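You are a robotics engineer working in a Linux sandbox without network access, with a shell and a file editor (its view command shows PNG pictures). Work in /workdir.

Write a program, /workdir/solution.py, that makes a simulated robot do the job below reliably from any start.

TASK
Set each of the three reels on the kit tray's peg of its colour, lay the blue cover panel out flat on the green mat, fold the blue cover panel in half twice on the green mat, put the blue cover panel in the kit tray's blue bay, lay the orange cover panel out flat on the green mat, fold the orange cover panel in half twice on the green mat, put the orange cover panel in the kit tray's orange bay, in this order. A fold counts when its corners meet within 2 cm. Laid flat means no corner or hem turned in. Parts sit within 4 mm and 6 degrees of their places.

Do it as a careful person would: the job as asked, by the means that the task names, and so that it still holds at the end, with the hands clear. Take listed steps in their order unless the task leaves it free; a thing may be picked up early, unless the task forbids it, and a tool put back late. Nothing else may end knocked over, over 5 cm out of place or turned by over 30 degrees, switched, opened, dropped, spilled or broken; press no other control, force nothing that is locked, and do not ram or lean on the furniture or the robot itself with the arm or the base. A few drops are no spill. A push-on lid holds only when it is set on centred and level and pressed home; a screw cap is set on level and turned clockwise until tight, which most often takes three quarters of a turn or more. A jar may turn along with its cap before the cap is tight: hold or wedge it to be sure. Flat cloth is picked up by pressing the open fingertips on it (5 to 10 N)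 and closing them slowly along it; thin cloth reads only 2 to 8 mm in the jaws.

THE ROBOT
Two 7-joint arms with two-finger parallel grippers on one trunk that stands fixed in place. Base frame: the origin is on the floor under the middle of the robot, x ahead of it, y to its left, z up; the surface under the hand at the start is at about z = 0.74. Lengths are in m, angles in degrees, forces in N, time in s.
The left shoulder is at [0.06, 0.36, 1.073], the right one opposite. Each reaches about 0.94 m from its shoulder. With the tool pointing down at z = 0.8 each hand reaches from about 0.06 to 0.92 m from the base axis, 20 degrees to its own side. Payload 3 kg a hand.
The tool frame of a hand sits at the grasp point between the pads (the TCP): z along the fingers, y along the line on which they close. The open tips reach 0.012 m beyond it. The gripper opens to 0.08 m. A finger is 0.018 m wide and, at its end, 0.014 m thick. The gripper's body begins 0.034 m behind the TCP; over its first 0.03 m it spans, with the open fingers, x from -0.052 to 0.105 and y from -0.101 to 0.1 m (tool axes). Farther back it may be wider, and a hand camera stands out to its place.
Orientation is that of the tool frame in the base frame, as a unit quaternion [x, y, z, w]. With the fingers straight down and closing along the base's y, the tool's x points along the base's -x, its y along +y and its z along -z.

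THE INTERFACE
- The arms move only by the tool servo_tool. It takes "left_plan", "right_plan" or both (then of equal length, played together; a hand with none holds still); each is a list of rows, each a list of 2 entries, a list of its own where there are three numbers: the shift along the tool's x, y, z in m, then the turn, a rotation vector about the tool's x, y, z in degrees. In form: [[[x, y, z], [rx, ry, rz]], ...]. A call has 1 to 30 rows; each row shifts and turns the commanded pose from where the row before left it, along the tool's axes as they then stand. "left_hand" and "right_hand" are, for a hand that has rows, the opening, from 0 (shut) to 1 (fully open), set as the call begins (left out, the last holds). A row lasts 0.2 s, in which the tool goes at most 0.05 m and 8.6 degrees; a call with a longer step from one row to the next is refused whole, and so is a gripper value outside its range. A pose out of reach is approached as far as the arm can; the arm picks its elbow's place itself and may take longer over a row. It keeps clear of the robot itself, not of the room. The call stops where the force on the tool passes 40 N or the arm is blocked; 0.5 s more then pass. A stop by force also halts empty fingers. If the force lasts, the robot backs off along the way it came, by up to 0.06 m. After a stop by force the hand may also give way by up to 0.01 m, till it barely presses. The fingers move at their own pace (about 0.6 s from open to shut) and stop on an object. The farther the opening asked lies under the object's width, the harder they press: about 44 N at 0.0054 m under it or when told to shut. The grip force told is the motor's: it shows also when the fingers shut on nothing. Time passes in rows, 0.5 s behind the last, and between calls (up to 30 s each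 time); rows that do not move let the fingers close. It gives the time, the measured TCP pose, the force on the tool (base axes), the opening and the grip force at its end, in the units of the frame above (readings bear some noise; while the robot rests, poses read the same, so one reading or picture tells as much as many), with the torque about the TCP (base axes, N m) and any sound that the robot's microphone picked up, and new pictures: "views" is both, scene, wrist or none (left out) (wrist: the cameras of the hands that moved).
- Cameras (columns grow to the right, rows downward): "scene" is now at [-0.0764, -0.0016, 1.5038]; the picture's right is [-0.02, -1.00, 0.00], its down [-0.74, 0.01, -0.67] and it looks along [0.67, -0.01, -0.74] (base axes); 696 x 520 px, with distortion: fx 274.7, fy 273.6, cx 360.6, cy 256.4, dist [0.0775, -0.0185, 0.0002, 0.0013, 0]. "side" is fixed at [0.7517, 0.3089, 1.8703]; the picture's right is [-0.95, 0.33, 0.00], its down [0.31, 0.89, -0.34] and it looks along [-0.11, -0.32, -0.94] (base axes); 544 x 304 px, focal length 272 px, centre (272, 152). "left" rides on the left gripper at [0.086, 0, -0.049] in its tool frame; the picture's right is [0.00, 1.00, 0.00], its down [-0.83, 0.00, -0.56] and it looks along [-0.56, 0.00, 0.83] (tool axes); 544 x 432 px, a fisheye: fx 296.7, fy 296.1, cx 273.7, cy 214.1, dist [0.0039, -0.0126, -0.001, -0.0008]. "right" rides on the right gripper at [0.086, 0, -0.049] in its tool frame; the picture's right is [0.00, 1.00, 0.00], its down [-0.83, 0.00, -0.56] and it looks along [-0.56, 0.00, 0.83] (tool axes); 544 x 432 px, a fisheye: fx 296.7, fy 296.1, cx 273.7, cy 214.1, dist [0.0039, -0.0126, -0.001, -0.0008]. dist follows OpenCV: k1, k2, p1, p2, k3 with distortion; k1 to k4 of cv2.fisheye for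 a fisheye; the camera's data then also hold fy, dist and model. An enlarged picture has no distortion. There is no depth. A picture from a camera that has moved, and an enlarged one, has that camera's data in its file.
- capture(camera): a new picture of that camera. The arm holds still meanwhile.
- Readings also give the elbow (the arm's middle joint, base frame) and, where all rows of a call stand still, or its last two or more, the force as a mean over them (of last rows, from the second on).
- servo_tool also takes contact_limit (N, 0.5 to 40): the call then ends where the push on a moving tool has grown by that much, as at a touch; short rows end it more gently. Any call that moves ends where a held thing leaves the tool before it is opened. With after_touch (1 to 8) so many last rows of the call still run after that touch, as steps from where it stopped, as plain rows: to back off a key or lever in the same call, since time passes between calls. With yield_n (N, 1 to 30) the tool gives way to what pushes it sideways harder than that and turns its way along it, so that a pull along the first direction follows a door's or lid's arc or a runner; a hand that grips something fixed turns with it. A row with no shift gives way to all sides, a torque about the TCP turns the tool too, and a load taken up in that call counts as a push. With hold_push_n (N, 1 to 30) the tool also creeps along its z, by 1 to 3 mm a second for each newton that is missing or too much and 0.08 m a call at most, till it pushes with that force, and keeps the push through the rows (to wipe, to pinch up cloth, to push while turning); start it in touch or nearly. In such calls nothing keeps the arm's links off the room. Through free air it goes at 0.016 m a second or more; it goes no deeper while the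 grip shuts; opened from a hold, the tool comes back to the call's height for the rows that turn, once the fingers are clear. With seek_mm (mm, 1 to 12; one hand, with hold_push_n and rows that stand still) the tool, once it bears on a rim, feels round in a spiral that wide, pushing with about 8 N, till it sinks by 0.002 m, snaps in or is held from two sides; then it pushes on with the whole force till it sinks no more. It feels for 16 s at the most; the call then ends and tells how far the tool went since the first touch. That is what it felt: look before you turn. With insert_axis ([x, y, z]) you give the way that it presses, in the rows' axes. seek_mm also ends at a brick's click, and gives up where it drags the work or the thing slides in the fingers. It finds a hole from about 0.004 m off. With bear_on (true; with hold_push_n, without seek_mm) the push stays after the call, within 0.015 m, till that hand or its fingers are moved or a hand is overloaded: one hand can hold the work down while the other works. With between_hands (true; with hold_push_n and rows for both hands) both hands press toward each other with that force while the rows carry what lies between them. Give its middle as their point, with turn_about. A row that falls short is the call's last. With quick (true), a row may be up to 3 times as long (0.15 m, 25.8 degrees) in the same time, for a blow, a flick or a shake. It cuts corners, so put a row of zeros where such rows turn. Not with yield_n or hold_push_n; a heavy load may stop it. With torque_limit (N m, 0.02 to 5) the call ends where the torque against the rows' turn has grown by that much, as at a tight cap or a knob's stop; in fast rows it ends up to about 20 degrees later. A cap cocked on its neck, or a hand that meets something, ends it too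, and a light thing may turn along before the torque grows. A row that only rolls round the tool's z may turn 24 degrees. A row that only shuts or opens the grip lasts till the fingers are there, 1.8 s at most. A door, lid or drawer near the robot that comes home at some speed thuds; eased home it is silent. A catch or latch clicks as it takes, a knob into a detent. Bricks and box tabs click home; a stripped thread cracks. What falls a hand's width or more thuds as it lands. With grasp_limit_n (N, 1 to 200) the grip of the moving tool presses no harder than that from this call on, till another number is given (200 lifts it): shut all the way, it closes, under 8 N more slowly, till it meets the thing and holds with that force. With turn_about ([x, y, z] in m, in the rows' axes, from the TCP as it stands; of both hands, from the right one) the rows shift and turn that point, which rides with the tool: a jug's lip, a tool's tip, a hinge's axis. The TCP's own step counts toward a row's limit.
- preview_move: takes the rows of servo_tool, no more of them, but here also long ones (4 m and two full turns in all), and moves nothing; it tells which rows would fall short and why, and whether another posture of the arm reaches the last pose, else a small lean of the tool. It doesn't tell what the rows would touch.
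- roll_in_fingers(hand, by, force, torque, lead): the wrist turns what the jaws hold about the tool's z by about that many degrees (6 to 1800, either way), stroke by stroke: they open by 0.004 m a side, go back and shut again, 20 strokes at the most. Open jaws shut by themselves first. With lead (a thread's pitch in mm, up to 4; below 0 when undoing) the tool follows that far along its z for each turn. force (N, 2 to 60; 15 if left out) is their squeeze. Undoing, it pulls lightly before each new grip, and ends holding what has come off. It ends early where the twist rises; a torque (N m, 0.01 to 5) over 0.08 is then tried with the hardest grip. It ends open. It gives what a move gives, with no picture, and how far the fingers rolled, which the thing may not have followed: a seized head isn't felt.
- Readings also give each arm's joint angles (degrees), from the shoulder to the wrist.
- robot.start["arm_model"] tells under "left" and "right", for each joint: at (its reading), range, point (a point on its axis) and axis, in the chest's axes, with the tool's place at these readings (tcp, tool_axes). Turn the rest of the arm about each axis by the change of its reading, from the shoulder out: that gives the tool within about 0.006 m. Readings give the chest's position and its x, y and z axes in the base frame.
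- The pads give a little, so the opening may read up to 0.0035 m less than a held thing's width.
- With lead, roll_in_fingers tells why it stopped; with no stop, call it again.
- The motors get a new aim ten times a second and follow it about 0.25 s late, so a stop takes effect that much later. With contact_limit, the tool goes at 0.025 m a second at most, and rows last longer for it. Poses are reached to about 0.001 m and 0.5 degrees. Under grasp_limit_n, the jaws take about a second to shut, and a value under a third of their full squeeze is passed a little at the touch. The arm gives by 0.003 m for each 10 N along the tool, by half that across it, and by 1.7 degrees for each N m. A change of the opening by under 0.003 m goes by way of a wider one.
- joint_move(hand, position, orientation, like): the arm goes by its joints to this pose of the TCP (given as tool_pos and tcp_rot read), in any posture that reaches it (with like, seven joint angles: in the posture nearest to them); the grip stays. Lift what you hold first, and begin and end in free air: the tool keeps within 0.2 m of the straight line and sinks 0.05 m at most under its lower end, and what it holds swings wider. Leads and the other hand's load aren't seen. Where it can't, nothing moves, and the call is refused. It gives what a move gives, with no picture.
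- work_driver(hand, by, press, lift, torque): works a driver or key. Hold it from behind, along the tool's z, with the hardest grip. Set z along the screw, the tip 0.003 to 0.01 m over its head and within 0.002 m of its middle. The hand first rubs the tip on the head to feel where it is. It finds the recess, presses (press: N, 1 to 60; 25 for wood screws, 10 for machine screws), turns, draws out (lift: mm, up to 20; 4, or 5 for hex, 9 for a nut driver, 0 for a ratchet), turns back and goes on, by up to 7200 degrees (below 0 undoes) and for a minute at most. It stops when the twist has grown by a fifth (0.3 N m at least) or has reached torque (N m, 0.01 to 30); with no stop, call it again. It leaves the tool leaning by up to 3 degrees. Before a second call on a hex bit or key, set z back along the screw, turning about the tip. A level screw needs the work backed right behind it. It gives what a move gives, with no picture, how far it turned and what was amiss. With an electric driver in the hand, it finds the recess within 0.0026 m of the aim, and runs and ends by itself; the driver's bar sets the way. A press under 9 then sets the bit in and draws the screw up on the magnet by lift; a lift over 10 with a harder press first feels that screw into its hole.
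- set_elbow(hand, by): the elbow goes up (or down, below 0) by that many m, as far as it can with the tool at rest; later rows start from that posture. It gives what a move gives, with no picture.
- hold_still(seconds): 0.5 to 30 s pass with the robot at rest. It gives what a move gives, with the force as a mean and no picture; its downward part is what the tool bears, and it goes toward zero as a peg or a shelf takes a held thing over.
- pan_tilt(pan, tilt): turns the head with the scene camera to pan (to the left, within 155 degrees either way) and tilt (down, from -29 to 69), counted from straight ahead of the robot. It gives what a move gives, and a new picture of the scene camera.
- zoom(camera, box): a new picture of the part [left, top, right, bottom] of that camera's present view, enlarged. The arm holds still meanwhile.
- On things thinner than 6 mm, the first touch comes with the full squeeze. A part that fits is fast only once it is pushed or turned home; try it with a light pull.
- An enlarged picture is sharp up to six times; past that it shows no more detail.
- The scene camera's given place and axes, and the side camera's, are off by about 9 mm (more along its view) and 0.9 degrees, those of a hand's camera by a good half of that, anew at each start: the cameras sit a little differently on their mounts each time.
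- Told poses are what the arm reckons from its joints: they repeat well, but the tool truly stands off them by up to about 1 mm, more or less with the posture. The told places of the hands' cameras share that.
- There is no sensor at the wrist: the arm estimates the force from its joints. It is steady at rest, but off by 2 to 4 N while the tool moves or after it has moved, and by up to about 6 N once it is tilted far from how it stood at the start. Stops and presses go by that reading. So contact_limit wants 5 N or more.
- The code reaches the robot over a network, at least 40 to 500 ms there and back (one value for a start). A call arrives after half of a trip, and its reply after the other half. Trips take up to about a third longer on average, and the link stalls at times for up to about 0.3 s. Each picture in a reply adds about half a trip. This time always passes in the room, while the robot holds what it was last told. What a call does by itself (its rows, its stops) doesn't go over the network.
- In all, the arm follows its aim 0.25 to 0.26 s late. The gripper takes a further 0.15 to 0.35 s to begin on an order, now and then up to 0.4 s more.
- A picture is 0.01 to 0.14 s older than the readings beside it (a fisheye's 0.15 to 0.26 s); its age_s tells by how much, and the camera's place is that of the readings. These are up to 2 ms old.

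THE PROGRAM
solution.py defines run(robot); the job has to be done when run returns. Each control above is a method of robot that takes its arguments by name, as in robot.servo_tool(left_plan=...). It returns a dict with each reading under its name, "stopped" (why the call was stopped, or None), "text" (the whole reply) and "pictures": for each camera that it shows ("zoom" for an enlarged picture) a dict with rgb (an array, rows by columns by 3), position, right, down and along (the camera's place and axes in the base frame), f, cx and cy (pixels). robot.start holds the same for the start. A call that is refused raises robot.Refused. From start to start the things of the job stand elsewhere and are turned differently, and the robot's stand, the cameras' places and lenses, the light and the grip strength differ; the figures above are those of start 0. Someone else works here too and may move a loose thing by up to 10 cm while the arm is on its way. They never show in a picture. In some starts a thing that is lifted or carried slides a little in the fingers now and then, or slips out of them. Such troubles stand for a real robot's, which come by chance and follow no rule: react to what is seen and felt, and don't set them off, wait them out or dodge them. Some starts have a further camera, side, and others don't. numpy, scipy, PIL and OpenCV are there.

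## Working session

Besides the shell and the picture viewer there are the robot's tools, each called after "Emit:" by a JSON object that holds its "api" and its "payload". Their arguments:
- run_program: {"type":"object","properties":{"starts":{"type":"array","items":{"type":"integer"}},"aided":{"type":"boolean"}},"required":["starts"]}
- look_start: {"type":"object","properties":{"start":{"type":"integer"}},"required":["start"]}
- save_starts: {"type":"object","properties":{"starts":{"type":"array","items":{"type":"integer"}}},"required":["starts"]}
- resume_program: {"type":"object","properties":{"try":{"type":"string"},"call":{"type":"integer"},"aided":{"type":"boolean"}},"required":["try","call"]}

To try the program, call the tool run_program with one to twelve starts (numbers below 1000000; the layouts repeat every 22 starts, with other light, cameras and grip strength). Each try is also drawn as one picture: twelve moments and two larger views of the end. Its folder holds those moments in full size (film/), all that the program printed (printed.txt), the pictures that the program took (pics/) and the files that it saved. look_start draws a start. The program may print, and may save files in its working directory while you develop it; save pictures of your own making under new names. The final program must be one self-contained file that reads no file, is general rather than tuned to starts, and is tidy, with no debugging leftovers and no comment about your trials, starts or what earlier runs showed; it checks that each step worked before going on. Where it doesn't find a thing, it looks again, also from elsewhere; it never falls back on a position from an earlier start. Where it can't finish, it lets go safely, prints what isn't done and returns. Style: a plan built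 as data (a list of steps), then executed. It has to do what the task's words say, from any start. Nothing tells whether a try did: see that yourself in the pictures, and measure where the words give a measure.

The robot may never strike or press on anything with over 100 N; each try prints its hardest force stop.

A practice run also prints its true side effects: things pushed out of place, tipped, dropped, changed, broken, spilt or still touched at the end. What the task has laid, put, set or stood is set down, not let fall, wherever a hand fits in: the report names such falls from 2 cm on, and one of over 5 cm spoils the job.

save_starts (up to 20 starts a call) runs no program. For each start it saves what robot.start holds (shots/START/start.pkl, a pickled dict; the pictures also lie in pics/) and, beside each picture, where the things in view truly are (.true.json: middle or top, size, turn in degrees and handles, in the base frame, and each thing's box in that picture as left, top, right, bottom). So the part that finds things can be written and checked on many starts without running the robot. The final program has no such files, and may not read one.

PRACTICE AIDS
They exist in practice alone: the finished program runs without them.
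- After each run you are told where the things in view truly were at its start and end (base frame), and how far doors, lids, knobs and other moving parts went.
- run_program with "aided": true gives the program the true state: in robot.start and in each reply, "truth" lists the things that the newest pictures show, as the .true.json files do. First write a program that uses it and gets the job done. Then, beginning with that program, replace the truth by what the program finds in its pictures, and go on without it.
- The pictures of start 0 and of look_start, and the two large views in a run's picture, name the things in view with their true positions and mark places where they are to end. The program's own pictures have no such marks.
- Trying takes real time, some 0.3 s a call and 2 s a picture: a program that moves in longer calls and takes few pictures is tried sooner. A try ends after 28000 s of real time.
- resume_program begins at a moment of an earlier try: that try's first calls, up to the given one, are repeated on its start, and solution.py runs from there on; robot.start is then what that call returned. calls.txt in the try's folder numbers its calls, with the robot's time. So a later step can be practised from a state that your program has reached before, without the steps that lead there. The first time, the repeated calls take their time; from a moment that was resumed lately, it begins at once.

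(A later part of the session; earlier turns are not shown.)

```bash
cd /workdir; ls; ls dev; cat dev/lib0.py
```

```text
dev
pics
runs
shots
solution.py
start0
cam.py
e1.py
e2.py
e3.py
e4.py
e5.py
e6.py
e7.py
last.sh
lib0.py
m_a.png
m_b.png
mont.py
s.png
sheet.py
summ.py
import math, time, pickle
import numpy as np, cv2
from scipy.spatial.transform import Rotation as Rot
DOWN = Rot.from_quat([0, 1, 0, 0])
def rot(q):
    return Rot.from_euler('z', q[3], degrees=True) * DOWN * Rot.from_euler('y', q[4], degrees=True) * Rot.from_euler('x', q[5], degrees=True)
def P(xy, z, yaw=0, pitch=0, roll=0): return np.array([xy[0], xy[1], z, yaw, pitch, roll], float)
class Bot:
    def __init__(s, robot):
        s.r = robot; s.last = dict(robot.start); s.n = 0; s.t0=time.time()
    def upd(s, rep):
        s.last.update(rep); s.n += 1; return rep
    def q(s, h):
        R = Rot.from_quat(s.last[h + '_tcp_rot'])
        M = R.as_matrix(); y = M[:,1]
        yaw = np.degrees(np.arctan2(-y[0], y[1]))
        e = (DOWN.inv() * Rot.from_euler('z', -yaw, degrees=True) * R).as_euler('YXZ', degrees=True)
        if h == 'left' and yaw > 120: yaw -= 360
        if h == 'right' and yaw < -120: yaw += 360
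        return np.array([*s.last[h + '_tool_pos'], yaw, e[0], e[1]])
    def show(s, tag='', hands=('left','right')):
        L = s.last
        print(f"[{s.n}] {tag} t={L['time_s']} wall={time.time()-s.t0:.0f} {(L.get('stopped') or '')[:90]}", *[f"| {h[0]} {np.round(s.q(h)[:3],4).tolist()} F={L[h+'_ft_force']} w={L[h+'_gripper_width']}" for h in hands], flush=True)
    def truth(s, key='panel'):
        for t in s.last.get('truth', []):
            if key in t['name']:
                C = np.array(t['own_corners']); D = np.linalg.norm(C[:,None]-C[None],axis=2)
                print('   TRUE', t['name'][:6], t['centre'], t['own_corners'], 'top', t['top_z'], 'open', t['lies_open'], 'd(mm)', [int(1000*D[i,j]) for i,j in ((0,1),(1,2),(2,3),(3,0),(0,2),(1,3))])
    def move(s, left=None, right=None, step=0.045, turn=8.0, tail=0, **kw):
        ways = {h: [s.q(h)] + [np.array(x, float) for x in w] for h, w in (('left', left), ('right', right)) if w is not None}
        rows = {h: [] for h in ways}
        cur = {h: (w[0][:3], Rot.from_quat(s.last[h + '_tcp_rot'])) for h, w in ways.items()}
        for k in range(1, len(next(iter(ways.values())))):
            n = 1
            for w in ways.values():
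                d = w[k] - w[k-1]
                n = max(n, math.ceil(np.linalg.norm(d[:3]) / step - 1e-6), math.ceil(np.linalg.norm(d[3:]) / turn - 1e-6))
            for h, w in ways.items():
                for i in range(1, n + 1):
                    q = w[k-1] + (w[k] - w[k-1]) * i / n; p, R = cur[h]; R2 = rot(q)
                    rows[h].append([R.inv().apply(q[:3] - p).tolist(), np.degrees((R.inv() * R2).as_rotvec()).tolist()]); cur[h] = (q[:3], R2)
        for h in rows: rows[h] += [[[0,0,0],[0,0,0]]] * tail
        N = len(next(iter(rows.values())))
        for i in range(0, N, 30):
            rep = s.upd(s.r.servo_tool(**{h + '_plan': r[i:i+30] for h, r in rows.items()}, **kw))
            if rep['stopped']: print('STOP', rep['stopped']); break
        for h, w in ways.items():
            if np.linalg.norm(s.q(h)[:2] - w[-1][:2]) > 0.008 and not rep['stopped']:
                print('SHORT', h, np.round(s.q(h),3), np.round(w[-1],3), [l for l in rep['text'].split('\n') if not l.startswith(('left_','right_','chest','head','time'))]); raise SystemExit
        return rep
    def rel(s, hands, d, **kw):
        d = np.r_[d, np.zeros(6-len(d))]
        return s.move(**{h: [s.q(h) + d] for h in hands}, **kw)
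    def still(s, hands, n=1, **kw):
        return s.upd(s.r.servo_tool(**{h + '_plan': [[[0,0,0],[0,0,0]]] * n for h in hands}, **kw))
    def cap(s, cam):
        return s.upd(s.r.capture(camera=cam))['pictures'][cam]
    def zoom(s, cam, box):
        return s.upd(s.r.zoom(camera=cam, box=box))['pictures']['zoom']
def T(b, name):
    for t in b.last['truth']:
        if t['name'] == name: return t
def snap(b, tag, box=None, key='panel'):
    p = b.cap('scene') if box is None else b.zoom('scene', box)
    print('--', tag, 't', b.last['time_s'], 'call', b.n); b.truth(key); return p
def press(b, hands, n=5, force=6):
    return b.still(hands, n, hold_push_n=force)
BOTH=['left','right']
def unit(v): return np.asarray(v,float)/np.linalg.norm(v)
def ang(v): return np.degrees(np.arctan2(v[1],v[0]))
def box_of(pic, xy, half=0.25):
    pts=np.array([[xy[0]+a*half,xy[1]+c*half,0.742] for a in (-1,1) for c in (-1,1)])-pic['position']
    u=pic['cx']+pic['f']*(pts@pic['right'])/(pts@pic['along']); v=pic['cy']+pic['f']*(pts@pic['down'])/(pts@pic['along'])
    return [int(u.min()),int(v.min()),int(u.max()),int(v.max())]
def pinch(b, poses, w=0.05, force=7):
    H=list(poses)
    up=lambda q,z: np.r_[q[:2],z,q[3:]]
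    b.move(**{h:[up(q,q[2]+0.05),up(q,q[2]+0.012)] for h,q in poses.items()}, **{h+'_hand':w/0.08 for h in H})
    b.move(**{h:[up(q,q[2]+0.0005)] for h,q in poses.items()}, step=0.008)
    press(b,H,3,force)
    b.still(H,1,hold_push_n=force,**{h+'_hand':0.0 for h in H})
    if min(b.last[h+'_grasp_force'] for h in H)<25: b.still(H,2,**{h+'_hand':0.0 for h in H})
    b.show('pinch',H)
def park(b, mat):
    b.move(left=[np.r_[b.q('left')[:2],0.88,b.q('left')[3:]],P([mat[0]+0.05,mat[1]+0.33],1.0,-90)], right=[np.r_[b.q('right')[:2],0.88,b.q('right')[3:]],P([mat[0]+0.05,mat[1]-0.3],1.0,90)])
VAR = {0.6659: 0, 0.6409: 1, 0.5927: 2, 0.5776: 3, 0.5211: 4, 0.5643: 5, 0.5245: 6, 0.6151: 7}
def variant(robot): return VAR.get(robot.start['left_tool_pos'][0],0)
def pinch(b, poses, w=0.06, force=8, stages=(0.66,0.33,0), pic=False):
    H=list(poses)
    up=lambda q,z: np.r_[q[:2],z,q[3:]]
    b.move(**{h:[up(q,q[2]+0.05),up(q,q[2]+0.015)] for h,q in poses.items()}, **{h+'_hand':w/0.08 for h in H})
    b.move(**{h:[up(q,q[2]+0.001)] for h,q in poses.items()}, step=0.008)
    press(b,H,4,force)
    for f in stages: b.still(H,1,hold_push_n=force,**{h+'_hand':f*w/0.08 for h in H})
    if min(b.last[h+'_grasp_force'] for h in H)<25: b.still(H,2,**{h+'_hand':0.0 for h in H})
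    b.show('pinch',H)
def corners(b,name='blue cover panel'): return np.array(T(b,name)['own_corners'])[:,:2]
def drag(b,h,p,yaw,d,dyaw=0,z=0.754,force=5,speed=0.1):
    b.move(**{h:[P(p,0.83,yaw),P(p,z+0.015,yaw)],h+'_hand':1.0})
    b.move(**{h:[P(p,z,yaw)]}, step=0.008)
    press(b,[h],3,force)
    b.rel([h],[d[0],d[1],0,dyaw], step=speed*0.2, hold_push_n=force); b.show('drag',[h])
    b.rel([h],[0,0,0.06])
def fold1(b,mat,st,PT=8):
    C=corners(b); N=(C[0]+C[1])/2; F=(C[2]+C[3])/2; e=unit(F-N); a=ang(e)
    L=F-0.018*e; R=N+0.018*e; d=np.linalg.norm(L-R)/2
    b.move(left=[P(L+[0.03,0.1],0.87,a-180,-PT)],right=[P(R-[0.03,0.1],0.87,a,-PT)])
    pinch(b,dict(left=P(L,0.756,a-180,-PT),right=P(R,0.756,a,-PT)),w=0.055,stages=st)
    way=[(0,0.80),(0,0.915),(-0.10,0.92),(-0.06,0.885),(0.06,0.77),(0.075,0.76)]
    b.move(left=[P(mat+[d,y],z,-180,-PT) for y,z in way],right=[P(mat+[-d,y],z,0,-PT) for y,z in way],step=0.025); b.show('laid')
    b.still(BOTH,1,left_hand=0.3,right_hand=0.3)
    b.rel(BOTH,[0,0.04,0.005],step=0.015)
    b.rel(BOTH,[0,0,0.04])
    park(b,mat)
def pinch(b, poses, w=0.055, force=6, stage=0.009, verbose=True):
    H=list(poses)
    up=lambda q,z: np.r_[q[:2],z,q[3:]]
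    b.move(**{h:[up(q,q[2]+0.05),up(q,q[2]+0.015)] for h,q in poses.items()}, **{h+'_hand':w/0.08 for h in H})
    b.move(**{h:[up(q,q[2]+0.001)] for h,q in poses.items()}, step=0.008)
    log=[]
    def settle():
        for i in range(3):
            r=press(b,H,3,force)
            if not r['stopped']: return
            log.append('P!')
    settle(); t0=b.last['time_s']
    for x in np.linspace(w,0,int(round(w/stage))+1)[1:]:
        r=b.still(H,1,hold_push_n=force,**{h+'_hand':x/0.08 for h in H})
        log.append('/'.join(f"{r[h+'_gripper_width']*1000:.0f}:{r[h+'_ft_force'][2]:.0f}" for h in H)+('!' if r['stopped'] else ''))
        if r['stopped'] and x>0: settle()
    b.still(H,2,**{h+'_hand':0.0 for h in H})
    print('PINCH',' '.join(log),'| w',[b.last[h+'_gripper_width'] for h in H],'g',[b.last[h+'_grasp_force'] for h in H],'z',[round(b.q(h)[2],4) for h in H],f"dt {b.last['time_s']-t0:.0f} call {b.n}",flush=True)
def fold2(b,mat,PT=10,w=0.06,pics=True,force=7):
    C=corners(b); A=(C[0]+C[1])/2; B=(C[2]+C[3])/2; M=(A+B)/2; u=unit(B-A); n=np.array([-u[1],u[0]]); a=ang(u)
    R=M+0.018*n; L=M+0.150*n; d=np.linalg.norm(L-R)/2; c=(L+R)/2
    b.move(left=[P(L+[0,0.04],0.87,a-90,-PT)],right=[P(R-[0,0.04],0.87,a+90,-PT)])
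    pinch(b,dict(left=P(L,0.758,a-90,-PT),right=P(R,0.758,a+90,-PT)),w=w,force=force)
    if pics: b.cap('left'); b.cap('right')
    way=[(0,0.80),(0,0.885),(-0.08,0.89),(-0.05,0.86),(0.05,0.772),(0.065,0.762)]
    mv=lambda way: b.move(left=[P(c+[x,d],z,-90,-PT) for x,z in way],right=[P(c+[x,-d],z,90,-PT) for x,z in way],step=0.025)
    mv(way[:2])
    if pics: b.cap('left'); b.cap('right'); b.truth('blue cover')
    mv(way[2:]); b.show('laid')
    b.still(BOTH,1,left_hand=0.3,right_hand=0.3)
    b.rel(BOTH,[0.04,0,0.005],step=0.015)
    b.rel(BOTH,[0,0,0.04])
    park(b,mat)
def scoop(b,h,edge,n,yaw,depth=0.045,gap=0.008,thick=0.002,force=6,stage=0.008,z=0.756,pitch=0,pics=(),share=1.0):
    """edge: point on the edge, n: inward unit normal; the inner finger stays put"""
    H=[h]; w=depth+gap; inner=edge+n*depth
    sgn=np.sign(rot(P([0,0],0,yaw)).as_matrix()[:2,1]@n)
    def q(x,zz):
        roll=np.degrees(np.arctan2(thick,x+0.010))
        return P(inner-n*x/2-n*(1-share)*(w-x)/2,zz,yaw,pitch,-sgn*roll)
    b.move(**{h:[q(w,z+0.05),q(w,z+0.015)],h+'_hand':w/0.08})
    b.move(**{h:[q(w,z+0.001)]},step=0.008)
    press(b,H,4,force); log=[]; t0=b.last['time_s']
    for i,x in enumerate(np.linspace(w,0,int(round(w/stage))+1)[1:]):
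        r=b.move(**{h:[q(max(x,0.0),b.q(h)[2])],h+'_hand':x/0.08},hold_push_n=force,tail=1)
        log.append(f"{r[h+'_gripper_width']*1000:.0f}:{r[h+'_ft_force'][2]:.0f}:{b.q(h)[2]*1000-750:.1f}"+('!' if r['stopped'] else ''))
        if r['stopped'] and x>0: press(b,H,3,force)
        if i in pics: b.cap(h)
    b.still(H,2,**{h+'_hand':0.0})
    print('SCOOP',' '.join(log),'| w',b.last[h+'_gripper_width'],f"dt {b.last['time_s']-t0:.0f} call {b.n}",flush=True)
def scoop2(b,G,depth=0.025,gap=0.008,force=6,stage=0.008,pics=(),thick=0.002,z=0.756):
    """G: hand -> (edge point, inward normal, yaw, pitch)"""
    H=list(G); w=depth+gap
    def q(h,x,zz):
        edge,n,yaw,pitch=G[h]; sgn=np.sign(rot(P([0,0],0,yaw)).as_matrix()[:2,1]@n)
        return P(edge+n*depth-n*x/2,zz,yaw,pitch,-sgn*np.degrees(np.arctan2(thick,x+0.010)))
    hw=lambda x:{h+'_hand':x/0.08 for h in H}
    zz={h:z+0.00012*abs(G[h][3]) for h in H}
    b.move(**{h:[q(h,w,zz[h]+0.05),q(h,w,zz[h]+0.015)] for h in H},**hw(w))
    b.move(**{h:[q(h,w,zz[h]+0.001)] for h in H},step=0.008)
    press(b,H,4,force); log=[]; t0=b.last['time_s']
    for i,x in enumerate(np.linspace(w,0,int(round(w/stage))+1)[1:]):
        r=b.move(**{h:[q(h,max(x,0.0),b.q(h)[2])] for h in H},**hw(x),hold_push_n=force,tail=1)
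        log.append('/'.join(f"{r[h+'_gripper_width']*1000:.0f}:{r[h+'_ft_force'][2]:.0f}:{b.q(h)[2]*1000-750:.1f}" for h in H)+('!' if r['stopped'] else ''))
        if r['stopped'] and x>0: press(b,H,3,force)
        if i in pics:
            for h in H: b.cap(h)
    b.still(H,2,**hw(0))
    print('SCOOP',' '.join(log),'| w',[b.last[h+'_gripper_width'] for h in H],f"dt {b.last['time_s']-t0:.0f} call {b.n}",flush=True)
def scoop3(b,G,prog,force=6,pics=(),z=0.7555):
    """G: hand -> (edge point, inward normal, yaw, pitch); prog: [(outer pad pos, inner pad pos, roll)] mm from the edge"""
    H=list(G)
    def q(h,s,zz):
        edge,n,yaw,pitch=G[h]; sgn=np.sign(rot(P([0,0],0,yaw)).as_matrix()[:2,1]@n)
        return P(edge+n*(s[0]+s[1])/2000,zz,yaw,pitch,-sgn*s[2])
    hw=lambda s:{h+'_hand':max(0,s[1]-s[0])/80 for h in H}
    zz={h:z+0.00012*abs(G[h][3]) for h in H}; s=prog[0]
    b.move(**{h:[q(h,s,zz[h]+0.05),q(h,s,zz[h]+0.015)] for h in H},**hw(s))
    b.move(**{h:[q(h,s,zz[h]+0.001)] for h in H},step=0.008)
    press(b,H,4,force); log=[]; t0=b.last['time_s']
    for i,s in enumerate(prog[1:]):
        r=b.move(**{h:[q(h,s,b.q(h)[2])] for h in H},**hw(s),hold_push_n=force,tail=1)
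        log.append('/'.join(f"{r[h+'_gripper_width']*1000:.0f}:{r[h+'_ft_force'][2]:.0f}:{b.q(h)[2]*1000-750:.1f}" for h in H)+('!' if r['stopped'] else ''))
        if r['stopped'] and s[1]>s[0]: press(b,H,3,force)
        if i in pics:
            for h in H: b.zoom(h,[170,260,374,422])
    b.still(H,2,**hw(s))
    print('SCOOP',' '.join(log),'| w',[b.last[h+'_gripper_width'] for h in H],f"dt {b.last['time_s']-t0:.0f} call {b.n}",flush=True)
ZB=[130,210,414,432]
def roof(b,h,tip,n,yaw,d=0.027,force=5,stages=(70,60,50,40,30,20,10,0),pics=(),z=0.7545):
    H=[h]; p=tip+n*d
    b.move(**{h:[P(p,z+0.05,yaw),P(p,z+0.015,yaw)],h+'_hand':1.0})
    b.move(**{h:[P(p,z+0.001,yaw)]},step=0.008)
    press(b,H,4,force); log=[]; t0=b.last['time_s']
    for i,x in enumerate(stages):
        r=b.still(H,1,hold_push_n=force,**{h+'_hand':x/80})
        log.append(f"{r[h+'_gripper_width']*1000:.0f}:{r[h+'_ft_force'][2]:.0f}:{b.q(h)[2]*1000-750:.1f}"+('!' if r['stopped'] else ''))
        if r['stopped'] and x>0: press(b,H,3,force)
        if i in pics: b.zoom(h,ZB)
    b.still(H,2,**{h+'_hand':0.0})
    print('ROOF',' '.join(log),'| w',b.last[h+'_gripper_width'],f"dt {b.last['time_s']-t0:.0f} call {b.n}",flush=True)
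def path(b,ways,step=0.045,turn=8.0,tail=0,**kw):
    """rows from the differences of the given poses alone (keeps a preload)"""
    rows={}
    for h,w in ways.items():
        rows[h]=[]
        for a,c in zip(w[:-1],w[1:]):
            R=rot(a); rows[h].append([R.inv().apply(c[:3]-a[:3]).tolist(), np.degrees((R.inv()*rot(c)).as_rotvec()).tolist()])
        rows[h]+=[[[0,0,0],[0,0,0]]]*tail
    return b.upd(b.r.servo_tool(**{h+'_plan':r for h,r in rows.items()},**kw))
def load(b,H,force):
    for i in range(4):
        f={h:b.last[h+'_ft_force'][2] for h in H}
        if all(abs(v-force)<2 for v in f.values()): break
        path(b,{h:[b.q(h),b.q(h)-[0,0,np.clip((force-f[h])*0.0003,-0.002,0.0025),0,0,0]] for h in H},tail=1)
def scoop4(b,G,prog,force=9,pics=(),z=0.7555,cam=None):
    H=list(G)
    def q(h,s,zz):
        edge,n,yaw,pitch=G[h]; sgn=np.sign(rot(P([0,0],0,yaw)).as_matrix()[:2,1]@n)
        return P(edge+n*(s[0]+s[1])/2000,zz,yaw,pitch,-sgn*s[2])
    hw=lambda s:{h+'_hand':max(0,s[1]-s[0])/80 for h in H}
    zz={h:z+0.00012*abs(G[h][3]) for h in H}; s=prog[0]
    b.move(**{h:[q(h,s,zz[h]+0.05),q(h,s,zz[h]+0.015)] for h in H},**hw(s))
    b.move(**{h:[q(h,s,zz[h]+0.001)] for h in H},step=0.008)
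    load(b,H,force); t0=b.last['time_s']
    fmt=lambda: '/'.join(f"{b.last[h+'_gripper_width']*1000:.0f}:{b.last[h+'_ft_force'][2]:.0f}:{b.q(h)[2]*1000-750:.1f}" for h in H)+('!' if b.last['stopped'] else '')
    log=[fmt()]
    for i,(s0,s) in enumerate(zip(prog[:-1],prog[1:])):
        r=path(b,{h:[q(h,s0,0),q(h,s,0)] for h in H},**hw(s),tail=1); log.append(fmt())
        if r['stopped'] and s[1]>s[0]: load(b,H,force)
        if i in pics:
            for h in H: b.zoom(h,[170,260,374,422])
    b.still(H,2,**hw(s))
    print('SCOOP',' '.join(log),'| w',[b.last[h+'_gripper_width'] for h in H],f"dt {b.last['time_s']-t0:.0f} call {b.n}",flush=True)
def pinch4(b,poses,w=55,force=7,stage=9,pics=(),cams=()):
    H=list(poses); up=lambda q,z: np.r_[q[:2],z,q[3:]]
    b.move(**{h:[up(q,q[2]+0.05),up(q,q[2]+0.015)] for h,q in poses.items()}, **{h+'_hand':w/80 for h in H})
    b.move(**{h:[up(q,q[2]+0.0005)] for h,q in poses.items()}, step=0.008)
    load(b,H,force); t0=b.last['time_s']
    fmt=lambda: '/'.join(f"{b.last[h+'_gripper_width']*1000:.0f}:{b.last[h+'_ft_force'][2]:.0f}" for h in H)+('!' if b.last['stopped'] else '')
    log=[fmt()]
    for i,x in enumerate(np.linspace(w,0,int(round(w/stage))+1)[1:]):
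        r=b.still(H,1,**{h+'_hand':x/80 for h in H}); log.append(fmt())
        if r['stopped'] and x>0: load(b,H,force)
        if i in pics:
            for h in cams: b.zoom(h,[150,240,394,432])
    b.still(H,2,**{h+'_hand':0.0 for h in H})
    print('PINCH',' '.join(log),'| w',[b.last[h+'_gripper_width'] for h in H],'z',[round(float(b.q(h)[2]),4) for h in H],f"dt {b.last['time_s']-t0:.0f} call {b.n}",flush=True)
def fold1b(b,mat,sg,PT=8,shift=0.0,name='blue cover panel'):
    """sg: side (+1 left) on which the open edge ends"""
    C=corners(b,name); C=C[np.argsort(C[:,0])]; N=C[:2].mean(0); F=C[2:].mean(0); e=unit(F-N); a=ang(e); n=np.array([-e[1],e[0]])
    L=F-0.018*e+sg*shift*n; R=N+0.018*e+sg*shift*n; d=np.linalg.norm(L-R)/2
    b.move(left=[P(L+[0.03,0.1],0.87,a-180,-PT)],right=[P(R-[0.03,0.1],0.87,a,-PT)])
    pinch4(b,dict(left=P(L,0.756,a-180,-PT),right=P(R,0.756,a,-PT)))
    way=[(0,0.80),(0,0.915),(-0.10,0.92),(-0.06,0.885),(0.06,0.77),(0.075,0.76)]
    b.move(left=[P(mat+[d,-sg*y],z,-180,-PT) for y,z in way],right=[P(mat+[-d,-sg*y],z,0,-PT) for y,z in way],step=0.025)
    b.still(BOTH,1,left_hand=0.3,right_hand=0.3)
    b.rel(BOTH,[0,-sg*0.04,0.005],step=0.015)
    b.rel(BOTH,[0,0,0.04])
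    park(b,mat)
def fold2b(b,mat,sg,PS=15,line=0.003,bulge=0.0065,name='blue cover panel',w=55):
    C=np.array(T(b,name)['own_corners']); C=C[np.argsort(C[:,0])]
    A=C[:2,:2].mean(0); B=C[2:,:2].mean(0); M=(A+B)/2; u=unit(B-A); n=np.array([-u[1],u[0]])*sg; a=ang(u)
    K=corners(b,name); bot=K[[1,2]] if name[0]=='b' else K[[1,2]]
    out=((bot-M)@n).mean(); print('bottom sticks out',round(2*out,4))
    off=0.009*np.cos(np.radians(PS))-0.012*np.sin(np.radians(PS))
    S=M+n*(out+bulge-line-off); Q=M-n*0.150; hs,hq=('left','right') if sg>0 else ('right','left')
    yaw=dict(left=-90,right=90); pit={hs:-PS,hq:-6}; pos={hs:S,hq:Q}
    b.move(**{h:[P(pos[h]+[0,0.04 if h=='left' else -0.04],0.87,a+yaw[h],pit[h])] for h in BOTH})
    pinch4(b,{hs:P(S,0.757,a+yaw[hs],-PS),hq:P(Q,0.7565,a+yaw[hq],-6)},w=w,pics=(0,2),cams=[hs])
    c=(S+Q)/2; d=np.linalg.norm(S-Q)/2
    way=[(0,0.80),(0,0.885),(-0.08,0.89),(-0.05,0.86),(0.05,0.772),(0.065,0.762)]
    mv=lambda way: b.move(**{h:[P(c+[-x,d if h=='left' else -d],z,yaw[h],pit[h]) for x,z in way] for h in BOTH},step=0.025)
    mv(way[:2]); b.cap(hs); b.truth(name)
    mv(way[2:])
    b.still(BOTH,1,left_hand=0.3,right_hand=0.3)
    b.rel(BOTH,[-0.04,0,0.005],step=0.015)
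    b.rel(BOTH,[0,0,0.04])
    park(b,mat)
```

```bash
cd /workdir; cat dev/e6.py; echo ------; cat dev/e7.py; echo -----; cat dev/cam.py; cat dev/sheet.py; cat dev/last.sh
```

```text
def run(robot):
    V=variant(robot); print('variant',V)
    b = Bot(robot); mat=np.array(T(b,'green mat')['top'][:2]); BOX=box_of(robot.start['pictures']['scene'],mat,0.2)
    O=np.array(T(b,'orange cover panel')['centre'][:2]); C=corners(b)
    b.move(right=[P([0.45,-0.2],0.95,90)])
    drag(b,'left',O+[0.04,0.10],-45,[0.09,0.06])
    a=ang(C[2]-C[1])
    drag(b,'left',(C[2]+C[3])/2-[0.03,0],a,[0.085,0],-a,speed=0.06)
    b.move(left=[P([0.5,0.35],0.95,-90)])
    b.cap('left'); C=corners(b); a=ang(C[2]-C[1]); p=(C[1]+C[2])/2+[0,0.02]
    drag(b,'right',p,90+a,mat+[0,-0.15]-p,-a,z=0.7555,force=7,speed=0.06)
    park(b,mat)
    snap(b,'laid',BOX,'blue cover')
    fold1b(b,mat,1,shift=[0,0,-0.0015,-0.0015][V])
    snap(b,'fold1',BOX,'blue cover')
    fold2b(b,mat,1,PS=[15,10,15,10][V],line=0.003)
    snap(b,'fold2',BOX,'blue cover')
------
def sink(b,h,z,rate=0.0007):
    q=b.q(h); d=q[2]-z; n=max(1,int(np.ceil(d/rate)))
    return path(b,{h:[q-[0,0,d*i/n,0,0,0] for i in range(n+1)]})
def trial(b,h,p,yaw,pitch=0,roll=0,mode='pos',w=55,elbow=0,z0=0.7533):
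    H=[h]; z=z0+0.009*np.sin(np.radians(abs(pitch)))-0.012*(1-np.cos(np.radians(pitch)))+w/2000*np.sin(np.radians(abs(roll)))
    b.move(**{h:[P(p,0.775,yaw,pitch,roll)],h+'_hand':w/80})
    if elbow: b.upd(b.r.set_elbow(hand=h,by=elbow))
    b.move(**{h:[P(p,z+0.008,yaw,pitch,roll),P(p,z+0.0015,yaw,pitch,roll)]})
    log=[]; fmt=lambda: f"{b.last[h+'_ft_force'][2]:.0f}"+('!' if b.last['stopped'] else '')
    if mode=='pos':
        sink(b,h,z-0.002); log.append(fmt())
        for i in range(2): b.still(H,3); log.append(fmt())
    else:
        for i in range(3): b.still(H,4,hold_push_n=7); log.append(fmt())
    r=np.hypot(p[0]-0.06,abs(p[1]-(0.36 if h=='left' else -0.36)))
    print(f"r{r:.2f} y{yaw} p{pitch} r{roll} {mode} w{w} e{elbow}/{b.last[h+'_elbow'][2]:.2f}:",' '.join(log),f"z{b.q(h)[2]*1000-750:.1f}",flush=True)
    b.rel(H,[0,0,0.015])
def run(robot):
    V=variant(robot); b = Bot(robot); h='left'
    b.move(left=[P([0.4,0.3],0.85,0)])
    if V==0:
        for yaw in (0,-90,-180):
            for p in ([0.36,0.30],[0.44,0.25],[0.60,0.3]):
                for mode in ('pos','push'): trial(b,h,p,yaw,mode=mode)
    if V==1:
        p=[0.38,0.25]
        for k in (dict(),dict(w=20),dict(w=80),dict(roll=0.5),dict(roll=-0.5),dict(roll=1),dict(pitch=-8),dict(pitch=15),dict(pitch=25),dict(elbow=-0.1),dict(elbow=-0.1),dict(elbow=-0.1),dict(elbow=0.3),dict()):
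            trial(b,h,p,0,**k)
-----
import numpy as np, cv2, json
def project(pic, P):
    P = np.asarray(P, float)
    d = P - pic['position']
    x, y, z = d @ np.asarray(pic['right']), d @ np.asarray(pic['down']), d @ np.asarray(pic['along'])
    k = pic.get('dist')
    if pic.get('model') == 'fisheye':
        r = np.hypot(x, y) + 1e-12; t = np.arctan2(r, z); t2 = t * t
        s = t * (1 + t2 * (k[0] + t2 * (k[1] + t2 * (k[2] + t2 * k[3])))) / r
        a, b = x * s, y * s; ok = t < 1.15
    else:
        ok = z > 1e-3; z = np.where(ok, z, 1.0); a, b = x / z, y / z
        if k is not None:
            r2 = a * a + b * b; g = 1 + r2 * (k[0] + r2 * (k[1] + r2 * k[4])); ok &= r2 < 3
            a, b = a * g + 2 * k[2] * a * b + k[3] * (r2 + 2 * a * a), b * g + k[2] * (r2 + 2 * b * b) + 2 * k[3] * a * b
    uv = np.stack([pic['cx'] + pic['f'] * a, pic['cy'] + pic.get('fy', pic['f']) * b], -1)
    return np.where(ok[..., None], uv, -1e4)
def ortho(pic, x0, x1, y0, y1, z=0.742, res=0.002):
    xs = np.arange(x1, x0, -res); ys = np.arange(y1, y0, -res)
    X, Y = np.meshgrid(xs, ys, indexing='ij')
    uv = project(pic, np.stack([X, Y, np.full_like(X, z)], -1)).astype(np.float32)
    return cv2.remap(pic['rgb'], uv[..., 0], uv[..., 1], cv2.INTER_LINEAR)
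def load(f):
    p = json.load(open(f[:-4] + '.json')); p = {k: (np.array(v) if isinstance(v, list) else v) for k, v in p.items()}
    p['rgb'] = cv2.imread(f)[..., ::-1].copy(); return p
def grid(im, x1, y1, res, step=0.1):
    im = im.copy()
    for x in np.arange(-1, 2, step):
        r = int(round((x1 - x) / res))
        if 0 <= r < im.shape[0]: im[r, ::4] = 255; cv2.putText(im, f'{x:.2f}', (0, r), 0, 0.35, (255, 255, 0), 1)
    for y in np.arange(-1, 2, step):
        c = int(round((y1 - y) / res))
        if 0 <= c < im.shape[1]: im[::4, c] = 255; cv2.putText(im, f'{y:.2f}', (c, 10), 0, 0.35, (255, 255, 0), 1)
    return im
import sys,cv2,numpy as np,glob
# usage: sheet.py out cols width files...
out,cols,W=sys.argv[1],int(sys.argv[2]),int(sys.argv[3])
ims=[]
for f in sys.argv[4:]:
    im=cv2.imread(f); h,w=im.shape[:2]
    im=cv2.resize(im,(W,int(h*W/w)),interpolation=cv2.INTER_AREA)
    t=f.split('/')[1].split('start')[-1]+':'+f.split('/')[-1][:-4]
    cv2.putText(im,t,(4,14),0,0.5,(0,0,0),3);cv2.putText(im,t,(4,14),0,0.5,(0,255,255),1)
    ims.append(im)
rows=[]
for i in range(0,len(ims),cols):
    r=ims[i:i+cols]; H=max(x.shape[0] for x in r)
    r=[np.pad(x,((0,H-x.shape[0]),(0,0),(0,0))) for x in r]+[np.zeros((H,W,3),np.uint8)]*(cols-len(r))
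    rows.append(np.hstack(r))
cv2.imwrite(out,np.vstack(rows))
#!/bin/bash
# contact sheet of the newest run call's own pictures: cols width [pattern] [run]
N=$(ls runs | sort | tail -1 | cut -c1-3); [ -n "$4" ] && N=$4
python3 dev/sheet.py dev/s.png ${1:-3} ${2:-400} $(ls -v runs/${N}_*/pics/*${3}*.png | grep -v /000_); date
```

View /workdir/start0/pics/000_scene.png

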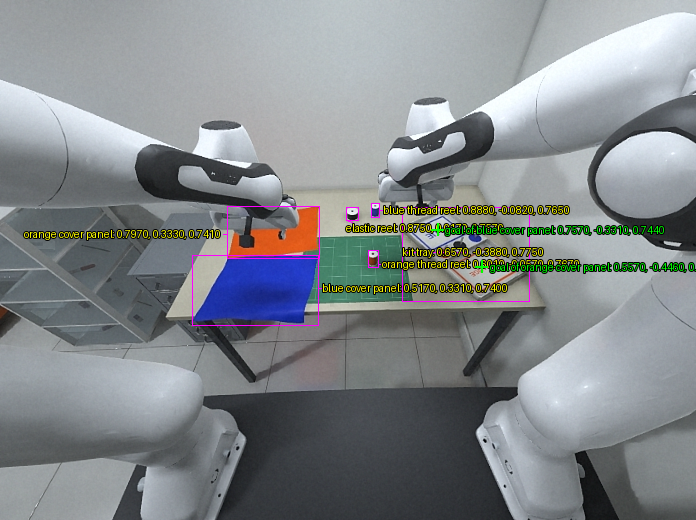

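```bash
cd /workdir; ls shots/18 shots/18/pics; cat shots/18/pics/*scene*.true.json | head -150; ls runs | tail -30
```

```text
shots/18:
pics
start.pkl

shots/18/pics:
000_left.json
000_left.png
000_left.true.json
000_right.json
000_right.png
000_right.true.json
000_scene.json
000_scene.png
000_scene.true.json
000_side.json
000_side.png
000_side.true.json
{"time_s": 0.0, "things": [{"name": "kit tray", "centre": [0.573, -0.461, 0.775], "size": [0.236, 0.412, 0.07], "yaw": 93.0, "tilt": 0, "foot_top_z": [0.74, 0.81], "box": [404, 131, 538, 248]}, {"name": "orange thread reel", "centre": [0.721, -0.237, 0.765], "size": [0.036, 0.036, 0.05], "yaw": -95.0, "tilt": 0, "foot_top_z": [0.74, 0.79], "box": [374, 147, 387, 168]}, {"name": "blue thread reel", "centre": [0.789, -0.08, 0.765], "size": [0.036, 0.036, 0.05], "yaw": 156.0, "tilt": 0, "foot_top_z": [0.74, 0.79], "box": [322, 139, 334, 160]}, {"name": "elastic reel", "centre": [0.707, -0.064, 0.757], "size": [0.05, 0.05, 0.034], "yaw": -94.0, "tilt": 0, "foot_top_z": [0.74, 0.774], "box": [318, 160, 335, 180]}, {"name": "blue cover panel", "centre": [0.401, 0.231, 0.738], "corners": [[0.547, 0.068, 0.742], [0.524, 0.409, 0.741], [0.272, 0.398, 0.693], [0.281, 0.058, 0.713]], "top_z": 0.744, "own_corners": [[0.272, 0.398, 0.693], [0.281, 0.058, 0.713], [0.547, 0.068, 0.742], [0.524, 0.409, 0.741]], "lies_open": 0.98, "box": [153, 218, 303, 339]}, {"name": "green mat", "top": [0.49, -0.085, 0.742], "size": [0.39, 0.32], "yaw": -90.0}, {"name": "kit tray's blue bay", "top": [0.688, -0.454, 0.744], "size": [0.23, 0.175], "yaw": 93.0}, {"name": "orange cover panel", "centre": [0.664, 0.266, 0.741], "corners": [[0.827, 0.413, 0.74], [0.548, 0.452, 0.741], [0.51, 0.113, 0.743], [0.789, 0.074, 0.74]], "top_z": 0.744, "own_corners":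 [[0.789, 0.074, 0.74], [0.827, 0.413, 0.74], [0.548, 0.452, 0.741], [0.51, 0.113, 0.743]], "lies_open": 1.0, "box": [143, 160, 282, 239]}, {"name": "kit tray's orange bay", "top": [0.458, -0.467, 0.744], "size": [0.23, 0.175], "yaw": 93.0}]}014_start40
014_start62
014_start84
015_start84
016_start18
017_start18
018_start18
019_start18
020_start18
021_start18
022_start18
023_start18
024_start18
025_start18
026_start18
026_start40
026_start62
026_start84
027_start18
027_start40
028_start18
028_start40
029_start106
029_start128
029_start18
029_start40
029_start62
029_start84
030_start18
030_start40
```

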